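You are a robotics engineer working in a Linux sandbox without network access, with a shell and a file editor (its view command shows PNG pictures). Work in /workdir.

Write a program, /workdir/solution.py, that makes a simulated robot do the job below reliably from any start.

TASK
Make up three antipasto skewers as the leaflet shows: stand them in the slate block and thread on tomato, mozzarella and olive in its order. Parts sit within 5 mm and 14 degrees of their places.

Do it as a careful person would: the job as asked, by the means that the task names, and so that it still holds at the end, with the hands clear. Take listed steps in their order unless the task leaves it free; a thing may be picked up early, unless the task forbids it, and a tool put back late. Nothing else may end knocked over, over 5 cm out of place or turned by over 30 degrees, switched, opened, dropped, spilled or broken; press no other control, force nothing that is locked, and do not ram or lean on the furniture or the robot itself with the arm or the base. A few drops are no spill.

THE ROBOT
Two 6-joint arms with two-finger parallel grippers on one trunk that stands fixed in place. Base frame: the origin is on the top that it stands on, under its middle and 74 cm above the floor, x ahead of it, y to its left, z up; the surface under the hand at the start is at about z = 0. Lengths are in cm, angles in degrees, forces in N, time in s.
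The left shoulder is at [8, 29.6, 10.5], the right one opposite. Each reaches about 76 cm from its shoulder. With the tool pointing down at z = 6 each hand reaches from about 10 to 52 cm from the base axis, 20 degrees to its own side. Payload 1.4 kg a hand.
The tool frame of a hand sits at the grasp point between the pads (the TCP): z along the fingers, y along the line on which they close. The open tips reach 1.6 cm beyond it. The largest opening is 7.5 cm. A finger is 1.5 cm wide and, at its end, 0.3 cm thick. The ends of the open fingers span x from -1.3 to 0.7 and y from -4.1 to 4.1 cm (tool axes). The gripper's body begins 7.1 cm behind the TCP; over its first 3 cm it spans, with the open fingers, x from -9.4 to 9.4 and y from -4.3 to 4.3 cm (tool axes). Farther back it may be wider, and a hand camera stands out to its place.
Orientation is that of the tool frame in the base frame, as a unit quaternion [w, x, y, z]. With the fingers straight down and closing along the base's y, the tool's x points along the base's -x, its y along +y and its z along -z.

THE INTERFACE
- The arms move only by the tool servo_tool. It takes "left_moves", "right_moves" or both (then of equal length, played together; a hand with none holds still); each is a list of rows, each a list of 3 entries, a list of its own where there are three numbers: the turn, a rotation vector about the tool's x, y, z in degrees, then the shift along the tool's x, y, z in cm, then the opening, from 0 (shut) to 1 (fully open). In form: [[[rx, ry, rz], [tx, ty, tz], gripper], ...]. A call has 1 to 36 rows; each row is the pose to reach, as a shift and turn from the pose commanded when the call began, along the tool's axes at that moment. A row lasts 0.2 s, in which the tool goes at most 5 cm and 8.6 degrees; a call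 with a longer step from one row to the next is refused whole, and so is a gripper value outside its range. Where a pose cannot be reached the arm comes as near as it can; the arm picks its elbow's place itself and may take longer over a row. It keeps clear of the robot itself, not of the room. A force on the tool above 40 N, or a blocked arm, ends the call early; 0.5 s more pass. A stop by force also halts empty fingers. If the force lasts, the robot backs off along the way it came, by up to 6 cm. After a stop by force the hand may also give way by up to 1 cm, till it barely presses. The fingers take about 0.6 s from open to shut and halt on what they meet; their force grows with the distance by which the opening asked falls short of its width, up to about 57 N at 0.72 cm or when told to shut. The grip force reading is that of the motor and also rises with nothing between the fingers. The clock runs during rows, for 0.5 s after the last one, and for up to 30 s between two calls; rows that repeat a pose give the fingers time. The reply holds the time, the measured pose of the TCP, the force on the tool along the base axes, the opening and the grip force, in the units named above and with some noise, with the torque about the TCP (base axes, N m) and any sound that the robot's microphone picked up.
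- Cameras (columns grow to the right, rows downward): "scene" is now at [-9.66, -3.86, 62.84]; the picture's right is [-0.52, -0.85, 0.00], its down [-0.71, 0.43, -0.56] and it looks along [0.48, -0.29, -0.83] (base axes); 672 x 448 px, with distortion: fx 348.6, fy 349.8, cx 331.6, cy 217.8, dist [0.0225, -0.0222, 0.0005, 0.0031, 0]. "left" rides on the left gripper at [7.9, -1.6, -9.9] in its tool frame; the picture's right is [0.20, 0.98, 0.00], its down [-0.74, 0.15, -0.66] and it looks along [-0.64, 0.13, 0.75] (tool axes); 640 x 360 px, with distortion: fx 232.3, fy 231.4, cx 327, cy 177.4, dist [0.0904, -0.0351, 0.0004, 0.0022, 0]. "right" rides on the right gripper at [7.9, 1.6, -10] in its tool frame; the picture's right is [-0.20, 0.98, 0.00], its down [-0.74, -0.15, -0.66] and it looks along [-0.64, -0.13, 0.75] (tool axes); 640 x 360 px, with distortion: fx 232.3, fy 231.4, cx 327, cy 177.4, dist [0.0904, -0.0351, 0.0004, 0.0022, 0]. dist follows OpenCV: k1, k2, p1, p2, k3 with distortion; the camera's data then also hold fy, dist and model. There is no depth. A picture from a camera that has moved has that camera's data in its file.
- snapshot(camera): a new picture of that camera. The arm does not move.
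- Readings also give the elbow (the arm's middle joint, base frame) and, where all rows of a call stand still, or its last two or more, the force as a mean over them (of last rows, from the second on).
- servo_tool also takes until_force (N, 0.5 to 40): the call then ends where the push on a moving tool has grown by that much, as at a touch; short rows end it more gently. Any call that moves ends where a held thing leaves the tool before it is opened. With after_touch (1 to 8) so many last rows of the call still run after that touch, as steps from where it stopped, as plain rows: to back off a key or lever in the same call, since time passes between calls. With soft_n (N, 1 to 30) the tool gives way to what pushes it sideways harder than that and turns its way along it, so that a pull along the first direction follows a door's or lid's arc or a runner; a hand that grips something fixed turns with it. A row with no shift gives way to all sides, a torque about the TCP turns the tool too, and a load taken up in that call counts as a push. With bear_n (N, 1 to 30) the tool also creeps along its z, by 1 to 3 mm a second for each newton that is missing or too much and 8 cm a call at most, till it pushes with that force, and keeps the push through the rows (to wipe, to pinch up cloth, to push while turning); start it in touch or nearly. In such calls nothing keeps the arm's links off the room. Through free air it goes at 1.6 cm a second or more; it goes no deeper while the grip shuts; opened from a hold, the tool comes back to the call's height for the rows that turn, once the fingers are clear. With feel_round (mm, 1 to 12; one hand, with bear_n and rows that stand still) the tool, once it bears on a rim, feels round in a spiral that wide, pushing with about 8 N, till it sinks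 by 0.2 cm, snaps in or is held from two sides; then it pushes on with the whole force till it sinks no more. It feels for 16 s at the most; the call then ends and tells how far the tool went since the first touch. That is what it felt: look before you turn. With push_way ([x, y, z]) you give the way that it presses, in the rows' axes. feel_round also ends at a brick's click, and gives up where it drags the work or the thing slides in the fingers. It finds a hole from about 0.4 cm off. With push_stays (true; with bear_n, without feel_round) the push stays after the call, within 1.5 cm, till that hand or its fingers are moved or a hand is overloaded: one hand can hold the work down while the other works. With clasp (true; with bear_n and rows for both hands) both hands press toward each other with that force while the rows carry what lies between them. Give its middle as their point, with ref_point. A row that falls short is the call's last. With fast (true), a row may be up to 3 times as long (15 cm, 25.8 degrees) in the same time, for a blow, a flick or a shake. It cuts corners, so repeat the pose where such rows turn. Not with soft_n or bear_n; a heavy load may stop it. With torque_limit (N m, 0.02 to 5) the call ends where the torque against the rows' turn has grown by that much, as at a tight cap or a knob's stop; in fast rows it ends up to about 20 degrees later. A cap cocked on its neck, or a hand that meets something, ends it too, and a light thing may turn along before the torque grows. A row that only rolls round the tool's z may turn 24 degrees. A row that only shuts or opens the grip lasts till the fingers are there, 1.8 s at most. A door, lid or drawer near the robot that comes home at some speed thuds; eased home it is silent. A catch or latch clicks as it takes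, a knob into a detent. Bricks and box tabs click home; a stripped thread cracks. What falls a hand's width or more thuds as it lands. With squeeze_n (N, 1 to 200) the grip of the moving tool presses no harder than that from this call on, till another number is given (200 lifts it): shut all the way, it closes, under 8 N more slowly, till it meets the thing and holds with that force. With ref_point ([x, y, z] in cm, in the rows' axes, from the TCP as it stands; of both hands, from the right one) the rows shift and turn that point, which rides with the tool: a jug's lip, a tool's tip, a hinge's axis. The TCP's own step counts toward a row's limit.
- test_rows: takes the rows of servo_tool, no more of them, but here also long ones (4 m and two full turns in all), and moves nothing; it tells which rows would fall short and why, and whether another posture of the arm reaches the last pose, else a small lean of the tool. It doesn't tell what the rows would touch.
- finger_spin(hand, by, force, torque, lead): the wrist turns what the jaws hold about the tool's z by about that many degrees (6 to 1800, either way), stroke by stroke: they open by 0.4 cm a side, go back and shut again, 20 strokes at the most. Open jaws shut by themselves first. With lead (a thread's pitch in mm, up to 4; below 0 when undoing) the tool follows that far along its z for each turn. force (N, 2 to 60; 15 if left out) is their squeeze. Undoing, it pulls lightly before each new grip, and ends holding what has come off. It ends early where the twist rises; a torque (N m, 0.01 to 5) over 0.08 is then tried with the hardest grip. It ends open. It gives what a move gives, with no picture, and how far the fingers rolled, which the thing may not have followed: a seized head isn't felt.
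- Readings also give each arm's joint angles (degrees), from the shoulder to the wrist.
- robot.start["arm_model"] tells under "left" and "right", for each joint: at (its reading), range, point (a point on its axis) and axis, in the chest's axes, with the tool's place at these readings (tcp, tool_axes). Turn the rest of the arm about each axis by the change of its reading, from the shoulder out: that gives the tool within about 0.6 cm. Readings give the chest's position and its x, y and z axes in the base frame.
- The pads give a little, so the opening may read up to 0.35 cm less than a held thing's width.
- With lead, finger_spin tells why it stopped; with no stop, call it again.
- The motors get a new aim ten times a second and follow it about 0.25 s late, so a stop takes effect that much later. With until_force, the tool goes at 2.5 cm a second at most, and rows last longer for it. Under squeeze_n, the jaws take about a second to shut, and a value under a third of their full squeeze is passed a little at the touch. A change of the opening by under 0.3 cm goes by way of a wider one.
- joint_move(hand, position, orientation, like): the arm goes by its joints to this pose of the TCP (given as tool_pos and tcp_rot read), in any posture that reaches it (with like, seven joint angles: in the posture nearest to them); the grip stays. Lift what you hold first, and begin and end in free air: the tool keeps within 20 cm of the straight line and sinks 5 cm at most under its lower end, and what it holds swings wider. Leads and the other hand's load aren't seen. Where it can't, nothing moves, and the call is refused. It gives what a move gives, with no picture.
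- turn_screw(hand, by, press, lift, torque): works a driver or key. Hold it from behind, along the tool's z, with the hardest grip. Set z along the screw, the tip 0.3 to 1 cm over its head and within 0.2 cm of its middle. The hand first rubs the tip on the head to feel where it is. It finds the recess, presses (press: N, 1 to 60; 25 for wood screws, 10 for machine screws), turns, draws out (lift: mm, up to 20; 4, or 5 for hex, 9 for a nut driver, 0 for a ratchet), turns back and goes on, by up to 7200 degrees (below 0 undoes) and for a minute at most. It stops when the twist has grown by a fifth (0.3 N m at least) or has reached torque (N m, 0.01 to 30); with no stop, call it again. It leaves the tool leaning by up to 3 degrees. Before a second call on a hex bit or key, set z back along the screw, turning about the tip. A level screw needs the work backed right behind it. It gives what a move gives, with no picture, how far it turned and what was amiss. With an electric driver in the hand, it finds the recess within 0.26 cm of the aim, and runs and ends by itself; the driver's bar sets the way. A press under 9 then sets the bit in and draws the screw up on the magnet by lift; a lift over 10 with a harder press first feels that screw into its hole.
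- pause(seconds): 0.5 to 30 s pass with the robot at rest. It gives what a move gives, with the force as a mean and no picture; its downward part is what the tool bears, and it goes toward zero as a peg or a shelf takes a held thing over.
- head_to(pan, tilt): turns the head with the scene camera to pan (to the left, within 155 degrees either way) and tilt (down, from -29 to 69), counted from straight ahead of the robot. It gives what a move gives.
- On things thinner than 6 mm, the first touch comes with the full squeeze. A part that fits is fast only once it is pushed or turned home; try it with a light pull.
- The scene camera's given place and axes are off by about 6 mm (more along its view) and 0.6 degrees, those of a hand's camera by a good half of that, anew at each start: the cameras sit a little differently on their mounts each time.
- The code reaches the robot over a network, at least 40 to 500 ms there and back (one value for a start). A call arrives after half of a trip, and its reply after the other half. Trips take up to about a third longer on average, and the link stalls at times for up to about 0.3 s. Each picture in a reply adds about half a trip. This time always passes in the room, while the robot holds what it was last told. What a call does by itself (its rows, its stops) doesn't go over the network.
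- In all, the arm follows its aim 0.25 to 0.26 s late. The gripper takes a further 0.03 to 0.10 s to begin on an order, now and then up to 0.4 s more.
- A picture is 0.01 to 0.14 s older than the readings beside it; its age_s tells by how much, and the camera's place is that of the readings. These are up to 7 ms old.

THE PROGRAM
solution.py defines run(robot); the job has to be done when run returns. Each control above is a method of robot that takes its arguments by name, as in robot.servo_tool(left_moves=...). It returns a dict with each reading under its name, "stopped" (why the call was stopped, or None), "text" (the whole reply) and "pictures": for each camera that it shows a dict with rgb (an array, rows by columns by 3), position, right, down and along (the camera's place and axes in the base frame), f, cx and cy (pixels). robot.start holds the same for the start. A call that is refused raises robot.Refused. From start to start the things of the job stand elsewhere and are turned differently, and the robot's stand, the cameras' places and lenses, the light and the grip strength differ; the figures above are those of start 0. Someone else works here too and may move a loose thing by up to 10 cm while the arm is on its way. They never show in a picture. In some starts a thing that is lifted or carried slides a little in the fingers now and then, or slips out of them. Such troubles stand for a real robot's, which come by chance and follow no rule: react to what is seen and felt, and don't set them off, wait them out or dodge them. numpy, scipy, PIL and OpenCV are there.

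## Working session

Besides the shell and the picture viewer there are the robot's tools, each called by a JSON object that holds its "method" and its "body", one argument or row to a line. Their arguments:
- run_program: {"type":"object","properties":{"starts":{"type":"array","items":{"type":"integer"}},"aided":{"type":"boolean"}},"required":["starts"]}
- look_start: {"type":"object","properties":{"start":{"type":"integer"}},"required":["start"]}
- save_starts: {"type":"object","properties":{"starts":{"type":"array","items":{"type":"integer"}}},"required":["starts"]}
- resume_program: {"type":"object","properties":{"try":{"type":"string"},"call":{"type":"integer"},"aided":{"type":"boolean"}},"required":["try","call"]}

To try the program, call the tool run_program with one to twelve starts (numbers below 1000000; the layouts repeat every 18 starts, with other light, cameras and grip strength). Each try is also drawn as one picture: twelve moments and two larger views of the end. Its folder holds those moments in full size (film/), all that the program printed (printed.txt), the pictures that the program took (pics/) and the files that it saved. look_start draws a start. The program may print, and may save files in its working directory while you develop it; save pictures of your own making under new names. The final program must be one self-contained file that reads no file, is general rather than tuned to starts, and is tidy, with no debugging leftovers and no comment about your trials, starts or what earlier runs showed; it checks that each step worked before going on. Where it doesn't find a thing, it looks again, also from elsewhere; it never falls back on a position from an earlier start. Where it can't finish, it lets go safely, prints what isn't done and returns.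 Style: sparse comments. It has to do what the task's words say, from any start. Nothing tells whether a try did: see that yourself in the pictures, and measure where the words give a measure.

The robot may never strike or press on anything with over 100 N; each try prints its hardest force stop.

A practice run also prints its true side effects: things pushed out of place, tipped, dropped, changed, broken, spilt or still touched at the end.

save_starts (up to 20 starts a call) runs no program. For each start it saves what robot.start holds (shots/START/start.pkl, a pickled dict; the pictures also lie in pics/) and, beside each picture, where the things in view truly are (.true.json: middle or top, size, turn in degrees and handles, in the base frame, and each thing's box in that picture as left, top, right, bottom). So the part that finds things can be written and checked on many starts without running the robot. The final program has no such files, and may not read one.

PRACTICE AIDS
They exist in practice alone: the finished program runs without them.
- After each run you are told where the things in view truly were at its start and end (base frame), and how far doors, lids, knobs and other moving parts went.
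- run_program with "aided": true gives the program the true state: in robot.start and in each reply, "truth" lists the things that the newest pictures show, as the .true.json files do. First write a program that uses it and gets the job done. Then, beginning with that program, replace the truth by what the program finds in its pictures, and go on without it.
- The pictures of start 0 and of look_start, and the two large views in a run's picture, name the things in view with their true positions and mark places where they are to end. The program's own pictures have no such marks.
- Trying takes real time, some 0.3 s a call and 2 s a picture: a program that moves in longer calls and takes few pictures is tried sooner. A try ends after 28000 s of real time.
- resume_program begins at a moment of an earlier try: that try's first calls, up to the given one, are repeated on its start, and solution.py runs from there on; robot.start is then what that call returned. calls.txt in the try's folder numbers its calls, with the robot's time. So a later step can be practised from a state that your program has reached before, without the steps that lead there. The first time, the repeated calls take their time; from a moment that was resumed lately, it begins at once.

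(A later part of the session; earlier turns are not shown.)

{"method": "run_program", "body": {
  "starts": [305,290,291,292,293,294,295,297,298,302,323,288]
}}

```text
start 305: the program ran to its end; ended at 681 s after 426 calls; force stops 0; side effects: none; picture: runs/054_start305/film.png
truly, at the start (base frame, cm): buffet skewer middle [24.0, 14.8, 7.3], turned -135.0 degrees; cherry tomato middle [51.6, 45.3, 2.5], turned 145.0 degrees; mozzarella ball middle [66.1, 49.0, 1.3], turned -179.0 degrees; pitted olive middle [70.0, 43.0, 1.4], turned 32.0 degrees; buffet skewer middle [20.2, 11.0, 7.3], turned -135.0 degrees; pitted olive middle [36.1, 16.8, 1.4], turned 124.0 degrees; mozzarella ball middle [29.4, 34.9, 1.3], turned 166.0 degrees; cherry tomato middle [38.7, 48.5, 1.3], turned 114.0 degrees; buffet skewer middle [16.3, 7.1, 7.3], turned -135.0 degrees; cherry tomato middle [45.7, 18.0, 1.3], turned -120.0 degrees; mozzarella ball middle [38.1, 44.3, 1.4], turned -21.0 degrees; pitted olive middle [48.0, 41.4, 2.6], turned 142.0 degrees; leaflet middle [50.6, -2.2, 13.3], turned -147.0 degrees; balsamic bottle middle [25.4, -42.4, 11.8], turned -132.0 degrees; slate block middle [36.4, 27.2, 1.4], turned -135.0 degrees; beech board middle [55.2, 42.4, 0.6], turned -135.0 degrees
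truly, at the end (base frame, cm): buffet skewer middle [31.2, 21.9, 7.7], turned -112.0 degrees; cherry tomato middle [31.1, 21.9, 5.9], turned 108.0 degrees; mozzarella ball middle [41.7, 32.6, 8.5], turned -174.0 degrees; pitted olive middle [41.9, 32.6, 11.1], turned -8.0 degrees; buffet skewer middle [36.4, 27.2, 7.7], turned -86.0 degrees; pitted olive middle [31.3, 22.0, 11.1], turned 133.0 degrees; mozzarella ball middle [31.2, 22.0, 8.5], turned 138.0 degrees; cherry tomato middle [36.5, 27.3, 11.1], turned 79.0 degrees; buffet skewer middle [41.8, 32.5, 7.7], turned -63.0 degrees; cherry tomato middle [41.8, 32.5, 5.9], turned -108.0 degrees; mozzarella ball middle [36.4, 27.3, 8.6], turned -66.0 degrees; pitted olive middle [36.5, 27.2, 6.0], turned 122.0 degrees; balsamic bottle middle [25.4, -42.4, 11.8], turned -132.0 degrees; slate block middle [36.4, 27.2, 1.4], turned -135.0 degrees; leaflet middle [50.6, -2.2, 13.3], turned -147.0 degrees
All three skewers are made up.

start 290: the program ran to its end; ended at 645 s after 373 calls; force stops 0; side effects: none; picture: runs/054_start290/film.png
truly, at the start (base frame, cm): cherry tomato middle [42.3, -13.9, 1.3], turned 142.0 degrees; mozzarella ball middle [13.2, 3.5, 1.3], turned 167.0 degrees; pitted olive middle [19.1, -11.9, 2.6], turned 40.0 degrees; buffet skewer middle [52.7, -43.5, 7.3], turned -45.0 degrees; pitted olive middle [35.9, -10.7, 1.1], turned 156.0 degrees; mozzarella ball middle [10.2, -16.7, 1.3], turned -103.0 degrees; cherry tomato middle [32.2, -1.6, 1.3], turned -136.0 degrees; buffet skewer middle [56.6, -47.4, 7.3], turned -45.0 degrees; cherry tomato middle [29.1, 3.3, 1.3], turned -138.0 degrees; mozzarella ball middle [18.4, -23.1, 1.3], turned -180.0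 degrees; pitted olive middle [4.7, -12.4, 1.4], turned -178.0 degrees; mozzarella tub middle [38.0, 30.9, 3.8], turned -54.0 degrees; slate block middle [36.4, -27.2, 1.4], turned -45.0 degrees; green olives jar middle [27.9, 42.1, 8.0], turned -38.0 degrees; beech board middle [21.2, -8.5, 0.6], turned -45.0 degrees; leaflet middle [65.1, -7.5, 13.3], turned -56.0 degrees
truly, at the end (base frame, cm): buffet skewer middle [41.7, -32.5, 7.7], turned -37.0 degrees; cherry tomato middle [41.8, -32.5, 5.9], turned 112.0 degrees; mozzarella ball middle [41.9, -32.4, 8.5], turned 84.0 degrees; pitted olive middle [41.7, -32.4, 11.1], turned -7.0 degrees; buffet skewer middle [36.4, -27.2, 7.7], turned -25.0 degrees; pitted olive middle [36.4, -27.2, 6.0], turned -107.0 degrees; mozzarella ball middle [31.2, -21.9, 8.5], turned -119.0 degrees; cherry tomato middle [31.0, -21.8, 5.9], turned -166.0 degrees; buffet skewer middle [31.1, -21.9, 7.7], turned -9.0 degrees; cherry tomato middle [36.4, -27.2, 11.1], turned 170.0 degrees; mozzarella ball middle [36.5, -27.2, 8.6], turned 117.0 degrees; pitted olive middle [31.1, -21.9, 11.1], turned 129.0 degrees; green olives jar middle [27.9, 42.1, 8.0], turned -38.0 degrees; mozzarella tub middle [38.0, 30.9, 3.8], turned -54.0 degrees; slate block middle [36.4, -27.2, 1.4], turned -45.0 degrees
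All three skewers are made up.

start 291: the program ran to its end; ended at 562 s after 329 calls; force stops 0; side effects: none; picture: runs/054_start291/film.png
truly, at the start (base frame, cm): cherry tomato middle [14.6, -19.2, 1.3], turned -92.0 degrees; mozzarella ball middle [46.7, -21.8, 1.3], turned 133.0 degrees; pitted olive middle [17.2, -11.4, 2.6], turned 82.0 degrees; buffet skewer middle [52.7, -43.5, 7.3], turned -45.0 degrees; pitted olive middle [20.7, -15.2, 2.6], turned 149.0 degrees; mozzarella ball middle [41.1, -18.5, 1.3], turned -92.0 degrees; cherry tomato middle [10.3, 0.0, 1.3], turned 34.0 degrees; buffet skewer middle [56.6, -47.4, 7.3], turned -45.0 degrees; cherry tomato middle [28.5, -3.1, 2.5], turned -32.0 degrees; mozzarella ball middle [25.7, -27.4, 1.3], turned -147.0 degrees; pitted olive middle [36.1, -12.8, 1.4], turned -71.0 degrees; slate block middle [36.4, -27.2, 1.4], turned -45.0 degrees; mozzarella tub middle [38.0, 30.9, 3.8], turned -54.0 degrees; green olives jar middle [27.9, 42.1, 8.0], turned -38.0 degrees; leaflet middle [52.3, -1.2, 13.3], turned -39.0 degrees; beech board middle [21.5, -7.9, 0.6], turned -49.0 degrees
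truly, at the end (base frame, cm): buffet skewer middle [41.7, -32.5, 7.7], turned -37.0 degrees; cherry tomato middle [41.8, -32.5, 5.9], turned -110.0 degrees; mozzarella ball middle [36.5, -27.1, 8.6], turned 147.0 degrees; pitted olive middle [41.7, -32.6, 11.1], turned 27.0 degrees; buffet skewer middle [36.4, -27.2, 7.7], turned -24.0 degrees; pitted olive middle [31.1, -21.8, 11.1], turned 131.0 degrees; mozzarella ball middle [41.8, -32.5, 8.5], turned -105.0 degrees; cherry tomato middle [36.4, -27.1, 11.1], turned -122.0 degrees; buffet skewer middle [31.1, -21.9, 7.7], turned -7.0 degrees; cherry tomato middle [31.2, -21.8, 5.9], turned -64.0 degrees; mozzarella ball middle [31.3, -21.8, 8.5], turned -180.0 degrees; pitted olive middle [36.5, -27.1, 6.0], turned -101.0 degrees; green olives jar middle [27.9, 42.1, 8.0], turned -38.0 degrees; mozzarella tub middle [38.0, 30.9, 3.8], turned -54.0 degrees; slate block middle [36.4, -27.2, 1.4], turned -45.0 degrees
All three skewers are made up.

start 292: the program ran to its end; ended at 599 s after 396 calls; force stops 0; side effects: none; picture: runs/054_start292/film.png
truly, at the start (base frame, cm): cherry tomato middle [34.6, -18.0, 1.3], turned 1.0 degrees; mozzarella ball middle [42.1, -20.9, 1.3], turned -112.0 degrees; pitted olive middle [14.4, -8.0, 1.4], turned -103.0 degrees; mozzarella ball middle [17.3, 4.2, 2.5], turned -6.0 degrees; cherry tomato middle [23.6, 13.7, 1.3], turned -104.0 degrees; buffet skewer middle [26.5, -53.5, 7.3], turned -90.0 degrees; cherry tomato middle [42.7, 10.8, 1.3], turned -47.0 degrees; mozzarella ball middle [11.5, -0.1, 1.3], turned 53.0 degrees; pitted olive middle [19.6, -35.0, 1.4], turned 102.0 degrees; slate block middle [26.5, -25.0, 1.4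], turned -90.0 degrees; leaflet middle [60.5, -21.3, 13.3], turned -78.0 degrees; green olives jar middle [69.5, 30.0, 8.0], turned -83.0 degrees; mozzarella tub middle [68.7, 15.0, 3.8], turned -99.0 degrees; beech board middle [23.2, -0.8, 0.6], turned -78.0 degrees
truly, at the end (base frame, cm): buffet skewer middle [26.5, -32.5, 7.7], turned -65.0 degrees; cherry tomato middle [26.5, -17.4, 5.9], turned 10.0 degrees; mozzarella ball middle [26.5, -24.9, 8.6], turned -112.0 degrees; pitted olive middle [26.7, -32.5, 11.1], turned -119.0 degrees; buffet skewer middle [26.5, -25.0, 7.7], turned -36.0 degrees; pitted olive middle [26.4, -17.5, 11.1], turned 12.0 degrees; mozzarella ball middle [26.6, -32.4, 8.5], turned -85.0 degrees; cherry tomato middle [26.6, -32.5, 5.9], turned -179.0 degrees; buffet skewer middle [26.5, -17.5, 7.7], turned -10.0 degrees; cherry tomato middle [26.6, -25.0, 11.1], turned -81.0 degrees; mozzarella ball middle [26.6, -17.4, 8.5], turned -95.0 degrees; pitted olive middle [26.7, -25.0, 6.0], turned 74.0 degrees; slate block middle [26.5, -25.0, 1.4], turned -90.0 degrees; beech board middle [23.2, -0.8, 0.6], turned -78.0 degrees
All three skewers are made up.

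start 293: the program ran to its end; ended at 591 s after 406 calls; force stops 0; side effects: none; picture: runs/054_start293/film.png
truly, at the start (base frame, cm): buffet skewer middle [24.0, 14.8, 7.3], turned -135.0 degrees; cherry tomato middle [63.8, 42.2, 1.3], turned -72.0 degrees; mozzarella ball middle [49.6, 41.4, 2.5], turned -11.0 degrees; pitted olive middle [38.5, 12.0, 1.4], turned 97.0 degrees; buffet skewer middle [20.2, 11.0, 7.3], turned -135.0 degrees; pitted olive middle [35.3, 15.6, 1.4], turned 0.0 degrees; mozzarella ball middle [29.3, 38.6, 1.3], turned 132.0 degrees; cherry tomato middle [72.5, 40.7, 1.3], turned -31.0 degrees; buffet skewer middle [16.3, 7.1, 7.3], turned -135.0 degrees; cherry tomato middle [50.4, 30.1, 1.3], turned -73.0 degrees; mozzarella ball middle [44.8, 49.5, 2.5], turned -137.0 degrees; pitted olive middle [62.2, 30.1, 1.4], turned 156.0 degrees; balsamic bottle middle [25.4, -42.4, 11.8], turned -132.0 degrees; slate block middle [36.4, 27.2, 1.4], turned -135.0 degrees; beech board middle [50.8, 48.0, 0.6], turned -137.0 degrees; leaflet middle [55.3, -1.6, 13.3], turned -136.0 degrees
truly, at the end (base frame, cm): buffet skewer middle [31.1, 21.9, 7.7], turned -112.0 degrees; cherry tomato middle [41.8, 32.5, 5.9], turned -109.0 degrees; mozzarella ball middle [41.7, 32.7, 8.5], turned -20.0 degrees; pitted olive middle [36.4, 27.3, 6.0], turned 119.0 degrees; buffet skewer middle [36.4, 27.2, 7.7], turned -86.0 degrees; pitted olive middle [31.0, 22.0, 11.1], turned 7.0 degrees; mozzarella ball middle [36.5, 27.3, 8.6], turned 106.0 degrees; cherry tomato middle [36.5, 27.3, 11.1], turned -56.0 degrees; buffet skewer middle [41.7, 32.6, 7.7], turned -64.0 degrees; cherry tomato middle [31.2, 21.9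, 5.9], turned -112.0 degrees; mozzarella ball middle [31.2, 22.0, 8.5], turned 180.0 degrees; pitted olive middle [41.8, 32.6, 11.1], turned 162.0 degrees; balsamic bottle middle [25.4, -42.4, 11.8], turned -132.0 degrees; slate block middle [36.4, 27.2, 1.4], turned -135.0 degrees; beech board middle [50.8, 48.0, 0.6], turned -137.0 degrees
All three skewers are made up.

start 294: the program ran to its end; ended at 552 s after 379 calls; force stops 0; side effects: none; picture: runs/054_start294/film.png
truly, at the start (base frame, cm): buffet skewer middle [24.0, 14.8, 7.3], turned -135.0 degrees; cherry tomato middle [52.1, 41.6, 2.5], turned -104.0 degrees; mozzarella ball middle [65.7, 38.3, 1.3], turned -56.0 degrees; pitted olive middle [45.6, 18.7, 1.4], turned -101.0 degrees; buffet skewer middle [20.2, 11.0, 7.3], turned -135.0 degrees; pitted olive middle [33.3, 9.1, 1.4], turned -138.0 degrees; mozzarella ball middle [40.3, 15.6, 1.3], turned 73.0 degrees; cherry tomato middle [52.2, 29.4, 1.3], turned 115.0 degrees; buffet skewer middle [16.3, 7.1, 7.3], turned -135.0 degrees; cherry tomato middle [36.2, 46.1, 1.3], turned 53.0 degrees; mozzarella ball middle [41.6, 21.7, 1.3], turned 60.0 degrees; pitted olive middle [40.1, 42.9, 1.4], turned 82.0 degrees; balsamic bottle middle [25.4, -42.4, 11.8], turned -132.0 degrees; leaflet middle [60.6, 5.9, 13.3], turned -130.0 degrees; beech board middle [54.4, 47.2, 0.6], turned -126.0 degrees; slate block middle [36.4, 27.2, 1.4], turned -135.0 degrees
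truly, at the end (base frame, cm): buffet skewer middle [41.7, 32.6, 7.7], turned -90.0 degrees; cherry tomato middle [31.1, 22.0, 5.9], turned -129.0 degrees; mozzarella ball middle [41.8, 32.5, 8.5], turned -93.0 degrees; pitted olive middle [41.7, 32.5, 11.1], turned -92.0 degrees; buffet skewer middle [31.1, 22.0, 7.7], turned -99.0 degrees; pitted olive middle [36.4, 27.3, 6.0], turned -90.0 degrees; mozzarella ball middle [31.2, 22.1, 8.5], turned 78.0 degrees; cherry tomato middle [36.5, 27.3, 11.1], turned 109.0 degrees; buffet skewer middle [36.4, 27.3, 7.7], turned -73.0 degrees; cherry tomato middle [41.8, 32.5, 5.9], turned 28.0 degrees; mozzarella ball middle [36.4, 27.4, 8.6], turned 78.0 degrees; pitted olive middle [31.2, 21.8, 11.1], turned 45.0 degrees; balsamic bottle middle [25.4, -42.4, 11.8], turned -132.0 degrees; slate block middle [36.4, 27.2, 1.4], turned -135.0 degrees
All three skewers are made up.

start 295: the program ran to its end; ended at 595 s after 384 calls; force stops 0; side effects: none; picture: runs/054_start295/film.png
truly, at the start (base frame, cm): buffet skewer middle [14.8, -17.0, 7.3], turned 135.0 degrees; cherry tomato middle [39.5, -26.5, 1.3], turned 52.0 degrees; mozzarella ball middle [20.6, -47.4, 1.3], turned 157.0 degrees; pitted olive middle [31.0, -16.1, 1.4], turned -123.0 degrees; buffet skewer middle [11.0, -13.1, 7.3], turned 135.0 degrees; pitted olive middle [31.7, -21.2, 1.4], turned 120.0 degrees; mozzarella ball middle [51.4, -44.6, 2.5], turned -118.0 degrees; cherry tomato middle [52.3, -57.9, 1.3], turned 155.0 degrees; buffet skewer middle [7.1, -9.2, 7.3], turned 135.0 degrees; cherry tomato middle [42.9, -32.8, 1.3], turned -176.0 degrees; mozzarella ball middle [32.0, -58.6, 1.3], turned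 69.0 degrees; pitted olive middle [31.9, -51.9, 1.4], turned 30.0 degrees; leaflet middle [-0.2, -51.1, 13.3], turned 138.0 degrees; mozzarella tub middle [25.7, -87.5, 3.8], turned 126.0 degrees; beech board middle [42.4, -48.1, 0.6], turned 135.0 degrees; slate block middle [27.2, -29.3, 1.4], turned 135.0 degrees
truly, at the end (base frame, cm): buffet skewer middle [21.9, -24.0, 7.7], turned 99.0 degrees; cherry tomato middle [22.0, -23.9, 5.9], turned 58.0 degrees; mozzarella ball middle [21.9, -23.9, 8.5], turned -145.0 degrees; pitted olive middle [27.4, -29.2, 6.0], turned -154.0 degrees; buffet skewer middle [27.2, -29.3, 7.7], turned 83.0 degrees; pitted olive middle [32.6, -34.6, 11.1], turned 108.0 degrees; mozzarella ball middle [32.7, -34.6, 8.5], turned -111.0 degrees; cherry tomato middle [32.7, -34.7, 5.9], turned 177.0 degrees; buffet skewer middle [32.6, -34.7, 7.7], turned 38.0 degrees; cherry tomato middle [27.3, -29.3, 11.1], turned -130.0 degrees; mozzarella ball middle [27.3, -29.3, 8.6], turned 117.0 degrees; pitted olive middle [22.0, -24.0, 11.1], turned -11.0 degrees; leaflet middle [-0.2, -51.1, 13.3], turned 138.0 degrees; slate block middle [27.2, -29.3, 1.4], turned 135.0 degrees; beech board middle [42.4, -48.1, 0.6], turned 135.0 degrees
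All three skewers are made up.

start 297: the program ran to its end; ended at 469 s after 333 calls; force stops 0; side effects: none; picture: runs/054_start297/film.png
truly, at the start (base frame, cm): cherry tomato middle [31.8, -5.3, 1.3], turned 117.0 degrees; mozzarella ball middle [48.1, -22.1, 1.3], turned 170.0 degrees; pitted olive middle [26.0, -32.2, 1.4], turned -151.0 degrees; buffet skewer middle [52.7, -43.5, 7.3], turned -45.0 degrees; pitted olive middle [37.5, -39.0, 1.4], turned -94.0 degrees; mozzarella ball middle [34.2, -35.5, 1.3], turned -144.0 degrees; cherry tomato middle [13.6, -2.5, 1.3], turned 22.0 degrees; buffet skewer middle [56.6, -47.4, 7.3], turned -45.0 degrees; cherry tomato middle [38.7, -13.9, 1.3], turned 11.0 degrees; mozzarella ball middle [11.0, -17.5, 1.3], turned -83.0 degrees; pitted olive middle [28.5, 1.5, 1.4], turned 102.0 degrees; slate block middle [36.4, -27.2, 1.4], turned -45.0 degrees; mozzarella tub middle [38.0, 30.9, 3.8], turned -54.0 degrees; green olives jar middle [27.9, 42.1, 8.0], turned -38.0 degrees; leaflet middle [54.6, -5.8, 13.3], turned -45.0 degrees; beech board middle [21.3, -9.6, 0.6], turned -46.0 degrees
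truly, at the end (base frame, cm): buffet skewer middle [41.8, -32.5, 7.7], turned -37.0 degrees; cherry tomato middle [41.9, -32.5, 5.9], turned 67.0 degrees; mozzarella ball middle [41.9, -32.5, 8.5], turned 175.0 degrees; pitted olive middle [31.3, -21.8, 11.1], turned -117.0 degrees; buffet skewer middle [36.4, -27.2, 7.7], turned -24.0 degrees; pitted olive middle [41.8, -32.6, 11.1], turned -82.0 degrees; mozzarella ball middle [36.5, -27.3, 8.6], turned -157.0 degrees; cherry tomato middle [36.5, -27.2, 11.1], turned -107.0 degrees; buffet skewer middle [31.1, -21.9, 7.7], turned -8.0 degrees; cherry tomato middle [31.2, -21.9, 5.9], turned 1.0 degrees; mozzarella ball middle [31.2, -21.9, 8.5], turned -95.0 degrees; pitted olive middle [36.5, -27.2, 6.0], turned 53.0 degrees; green olives jar middle [27.9, 42.1, 8.0], turned -38.0 degrees; mozzarella tub middle [38.0, 30.9, 3.8], turned -54.0 degrees; slate block middle [36.4, -27.2, 1.4], turned -45.0 degrees
All three skewers are made up.

start 298: the program ran to its end; ended at 578 s after 362 calls; force stops 0; side effects: none; picture: runs/054_start298/film.png
truly, at the start (base frame, cm): buffet skewer middle [48.8, -39.6, 7.3], turned -45.0 degrees; cherry tomato middle [38.0, -14.3, 1.3], turned -101.0 degrees; mozzarella ball middle [4.6, -12.9, 1.3], turned -35.0 degrees; pitted olive middle [12.8, -20.7, 1.4], turned 179.0 degrees; buffet skewer middle [52.7, -43.5, 7.3], turned -45.0 degrees; pitted olive middle [31.3, -0.9, 1.4], turned -65.0 degrees; mozzarella ball middle [10.7, 0.1, 1.3], turned 22.0 degrees; cherry tomato middle [37.0, -5.2, 1.3], turned 99.0 degrees; cherry tomato middle [20.7, -20.5, 2.5], turned 24.0 degrees; mozzarella ball middle [29.5, -10.1, 2.5],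 turned 121.0 degrees; pitted olive middle [27.4, -33.3, 1.4], turned 67.0 degrees; mozzarella tub middle [38.0, 30.9, 3.8], turned -54.0 degrees; slate block middle [36.4, -27.2, 1.4], turned -45.0 degrees; green olives jar middle [27.9, 42.1, 8.0], turned -38.0 degrees; beech board middle [21.1, -10.3, 0.6], turned -49.0 degrees; leaflet middle [55.4, 2.2, 13.3], turned -36.0 degrees
truly, at the end (base frame, cm): buffet skewer middle [41.7, -32.5, 7.7], turned -37.0 degrees; cherry tomato middle [41.7, -32.5, 5.9], turned -126.0 degrees; mozzarella ball middle [36.5, -27.3, 8.6], turned -95.0 degrees; pitted olive middle [31.1, -21.9, 11.1], turned 180.0 degrees; buffet skewer middle [36.4, -27.2, 7.7], turned -24.0 degrees; pitted olive middle [36.5, -27.2, 6.0], turned -108.0 degrees; mozzarella ball middle [31.1, -21.8, 8.5], turned -5.0 degrees; cherry tomato middle [31.1, -21.9, 5.9], turned 81.0 degrees; buffet skewer middle [31.1, -21.9, 7.7], turned -8.0 degrees; cherry tomato middle [36.6, -27.2, 11.1], turned 28.0 degrees; mozzarella ball middle [41.9, -32.6, 8.5], turned 76.0 degrees; pitted olive middle [41.9, -32.5, 11.1], turned 121.0 degrees; green olives jar middle [27.9, 42.1, 8.0], turned -38.0 degrees; mozzarella tub middle [38.0, 30.9, 3.8], turned -54.0 degrees; slate block middle [36.4, -27.2, 1.4], turned -45.0 degrees; beech board middle [21.1, -10.3, 0.6], turned -49.0 degrees
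All three skewers are made up.

start 302: the program ran to its end; ended at 696 s after 422 calls; force stops 0; side effects: none; picture: runs/054_start302/film.png
truly, at the start (base frame, cm): cherry tomato middle [43.1, -15.3, 1.3], turned 167.0 degrees; mozzarella ball middle [24.8, -17.5, 2.5], turned -101.0 degrees; pitted olive middle [11.6, -14.1, 1.4], turned 73.0 degrees; pitted olive middle [13.9, -22.6, 1.4], turned 52.0 degrees; mozzarella ball middle [35.6, -37.5, 1.3], turned 34.0 degrees; cherry tomato middle [34.3, -5.9, 1.3], turned 135.0 degrees; buffet skewer middle [56.6, -47.4, 7.3], turned -45.0 degrees; cherry tomato middle [18.2, -3.9, 2.5], turned -74.0 degrees; mozzarella ball middle [25.1, -8.8, 2.5], turned 82.0 degrees; pitted olive middle [46.3, -25.1, 1.4], turned 47.0 degrees; slate block middle [36.4, -27.2, 1.4], turned -45.0 degrees; mozzarella tub middle [38.0, 30.9, 3.8], turned -54.0 degrees; green olives jar middle [27.9, 42.1, 8.0], turned -38.0 degrees; leaflet middle [55.2, -0.4, 13.3], turned -33.0 degrees; beech board middle [21.2, -8.5, 0.6], turned -45.0 degrees
truly, at the end (base frame, cm): buffet skewer middle [36.4, -27.2, 7.7], turned -27.0 degrees; cherry tomato middle [36.4, -27.3, 11.1], turned 151.0 degrees; mozzarella ball middle [36.5, -27.3, 8.6], turned -130.0 degrees; pitted olive middle [41.7, -32.6, 11.1], turned 26.0 degrees; buffet skewer middle [41.8, -32.5, 7.7], turned -34.0 degrees; pitted olive middle [31.3, -21.8, 11.1], turned 57.0 degrees; mozzarella ball middle [31.2, -21.8, 8.5], turned 85.0 degrees; cherry tomato middle [31.1, -21.8, 5.9], turned 102.0 degrees; buffet skewer middle [31.1, -21.9, 7.7], turned -7.0 degrees; cherry tomato middle [41.7, -32.5, 5.9], turned -148.0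 degrees; mozzarella ball middle [41.8, -32.5, 8.5], turned 19.0 degrees; pitted olive middle [36.6, -27.2, 6.0], turned 68.0 degrees; green olives jar middle [27.9, 42.1, 8.0], turned -38.0 degrees; mozzarella tub middle [38.0, 30.9, 3.8], turned -54.0 degrees; slate block middle [36.4, -27.2, 1.4], turned -45.0 degrees; beech board middle [21.2, -8.5, 0.6], turned -45.0 degrees
All three skewers are made up.

start 323: the program ran to its end; ended at 656 s after 421 calls; force stops 0; side effects: none; picture: runs/054_start323/film.png
truly, at the start (base frame, cm): buffet skewer middle [24.0, 14.8, 7.3], turned -135.0 degrees; cherry tomato middle [51.6, 45.3, 2.5], turned 145.0 degrees; mozzarella ball middle [66.1, 49.0, 1.3], turned -179.0 degrees; pitted olive middle [70.0, 43.0, 1.4], turned 32.0 degrees; buffet skewer middle [20.2, 11.0, 7.3], turned -135.0 degrees; pitted olive middle [36.1, 16.8, 1.4], turned 124.0 degrees; mozzarella ball middle [29.4, 34.9, 1.3], turned 166.0 degrees; cherry tomato middle [38.7, 48.5, 1.3], turned 114.0 degrees; buffet skewer middle [16.3, 7.1, 7.3], turned -135.0 degrees; cherry tomato middle [45.7, 18.0, 1.3], turned -120.0 degrees; mozzarella ball middle [38.0, 44.1, 1.4], turned 3.0 degrees; pitted olive middle [48.0, 41.4, 2.6], turned 142.0 degrees; leaflet middle [50.6, -2.2, 13.3], turned -147.0 degrees; balsamic bottle middle [25.4, -42.4, 11.8], turned -132.0 degrees; slate block middle [36.4, 27.2, 1.4], turned -135.0 degrees; beech board middle [55.2, 42.4, 0.6], turned -135.0 degrees
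truly, at the end (base frame, cm): buffet skewer middle [31.1, 21.9, 7.7], turned -112.0 degrees; cherry tomato middle [31.1, 21.9, 5.9], turned 119.0 degrees; mozzarella ball middle [41.8, 32.6, 8.5], turned -175.0 degrees; pitted olive middle [41.9, 32.6, 11.1], turned -10.0 degrees; buffet skewer middle [36.4, 27.2, 7.7], turned -87.0 degrees; pitted olive middle [36.3, 27.2, 6.0], turned 145.0 degrees; mozzarella ball middle [31.1, 22.0, 8.5], turned 137.0 degrees; cherry tomato middle [36.5, 27.4, 11.1], turned 79.0 degrees; buffet skewer middle [41.8, 32.5, 7.7], turned -64.0 degrees; cherry tomato middle [41.7, 32.6, 5.9], turned -108.0 degrees; mozzarella ball middle [36.4, 27.3, 8.6], turned -64.0 degrees; pitted olive middle [31.3, 21.9, 11.1], turned 109.0 degrees; balsamic bottle middle [25.4, -42.4, 11.8], turned -132.0 degrees; slate block middle [36.4, 27.2, 1.4], turned -135.0 degrees; leaflet middle [50.6, -2.2, 13.3], turned -147.0 degrees
All three skewers are made up.

start 288: the program ran to its end; ended at 473 s after 319 calls; force stops 0; side effects: none; picture: runs/054_start288/film.png
truly, at the start (base frame, cm): buffet skewer middle [48.8, -39.6, 7.3], turned -45.0 degrees; cherry tomato middle [10.0, -1.1, 1.3], turned -43.0 degrees; mozzarella ball middle [40.8, -20.7, 1.3], turned 137.0 degrees; pitted olive middle [32.0, -12.2, 1.4], turned 120.0 degrees; pitted olive middle [19.8, -23.2, 1.4], turned 9.0 degrees; mozzarella ball middle [4.8, -14.0, 1.3], turned -89.0 degrees; cherry tomato middle [25.7, -35.1, 1.3], turned 53.0 degrees; buffet skewer middle [56.6, -47.4, 7.3], turned -45.0 degrees; cherry tomato middle [25.4, 5.4, 1.3], turned 105.0 degrees; mozzarella ball middle [33.2, -2.8, 1.3], turned -59.0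 degrees; pitted olive middle [9.6, -16.0, 1.4], turned -54.0 degrees; slate block middle [36.4, -27.2, 1.4], turned -45.0 degrees; mozzarella tub middle [38.0, 30.9, 3.8], turned -54.0 degrees; green olives jar middle [27.9, 42.1, 8.0], turned -38.0 degrees; leaflet middle [59.9, -15.3, 13.3], turned -49.0 degrees; beech board middle [21.2, -8.5, 0.6], turned -45.0 degrees
truly, at the end (base frame, cm): buffet skewer middle [41.7, -32.5, 7.7], turned -45.0 degrees; cherry tomato middle [36.5, -27.1, 11.1], turned 160.0 degrees; mozzarella ball middle [36.6, -27.2, 8.6], turned 158.0 degrees; pitted olive middle [31.0, -21.9, 11.1], turned -177.0 degrees; buffet skewer middle [36.5, -27.2, 7.7], turned -35.0 degrees; pitted olive middle [36.5, -27.1, 6.0], turned -62.0 degrees; mozzarella ball middle [31.2, -21.9, 8.5], turned -137.0 degrees; cherry tomato middle [31.2, -21.8, 5.9], turned 96.0 degrees; buffet skewer middle [31.2, -21.9, 7.7], turned -18.0 degrees; cherry tomato middle [41.7, -32.5, 5.9], turned 39.0 degrees; mozzarella ball middle [41.9, -32.5, 8.5], turned -109.0 degrees; pitted olive middle [41.7, -32.4, 11.1], turned -105.0 degrees; green olives jar middle [27.9, 42.1, 8.0], turned -38.0 degrees; mozzarella tub middle [38.0, 30.9, 3.8], turned -54.0 degrees; slate block middle [36.4, -27.2, 1.4], turned -45.0 degrees; beech board middle [21.2, -8.5, 0.6], turned -45.0 degrees
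All three skewers are made up.
```

```bash
cd /workdir; cmp solution.py bak/final054.py && echo same; for d in runs/054_start*; do echo "$d joint_moves: $(grep joint_move $d/calls.txt | awk '{printf "%s ",$1}') | late head_to: $(awk '$1>26 && /head_to/{printf "%s ",$1}' $d/calls.txt) | $(cat $d/printed.txt)"; done; grep -n "#" solution.py | grep -v "^.*# ------"; grep -nE "open\(|pickle|truth|note\(|keep\(|audit" solution.py
```

```text
same
runs/054_start288 joint_moves: 95  | late head_to: 318  | All three skewers are made up.
runs/054_start290 joint_moves: 115 165  | late head_to: 372  | All three skewers are made up.
runs/054_start291 joint_moves:  | late head_to: 328  | All three skewers are made up.
runs/054_start292 joint_moves:  | late head_to: 395  | All three skewers are made up.
runs/054_start293 joint_moves: 74 98  | late head_to: 303 306 405  | All three skewers are made up.
runs/054_start294 joint_moves:  | late head_to: 152 155 378  | All three skewers are made up.
runs/054_start295 joint_moves: 112  | late head_to: 234 237 240 319 322 329 332 335 338 341 344 383  | All three skewers are made up.
runs/054_start297 joint_moves: 109  | late head_to: 332  | All three skewers are made up.
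runs/054_start298 joint_moves: 71  | late head_to: 281 284 361  | All three skewers are made up.
runs/054_start302 joint_moves: 131  | late head_to: 421  | All three skewers are made up.
runs/054_start305 joint_moves:  | late head_to: 425  | All three skewers are made up.
runs/054_start323 joint_moves: 290  | late head_to: 420  | All three skewers are made up.
266:    # Before a background of another hue, a change of brightness alone may be only shading.
350:# Spheroids with cut ends: radius, half axis along the bore, half height.
353:# The leaflet's steps 3 to 5: what goes on each skewer along the slate, lowest layer first.
551:# Finger sections in the tool frame: z, x of the back edge, x of the front edge, thickness.
555:# Joint friction is repeatable if each joint always arrives from the same side, over this much.
557:# What is calibrated: joint offsets, sag, the camera's pose on its mount, backlash, the stand's shift and tilt.
967:            # A close look that showed nothing outweighs a distant one.
1143:        # Whatever the joints' errors are, the read position is about right in the middle of the work.
1214:            # That the marker itself was moved is believed only on a much better match.
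1242:# Where a thing is to sit in the tool frame, and how far up a skewer is held.
1246:# Places in the hand camera's picture, right and down, at which a thing may be looked at, and what each costs.
1248:# Offsets at which one try after the other seeks a hole or a pin.
1311:    # ---- looking
1455:            # An upright bore would have shown. Without a hint, the mouth likely faces away from the arm.
1500:    # ---- planning grasps
1601:            # What cannot be stood up yet is laid across the arm's line, where the wrist has the most play.
1612:    # ---- handling
1635:        # Food stands out before the fingers, which hide only a part of its outline.
1663:        # A shift along the line of sight hardly shows on round food, so it needs more proof.
```

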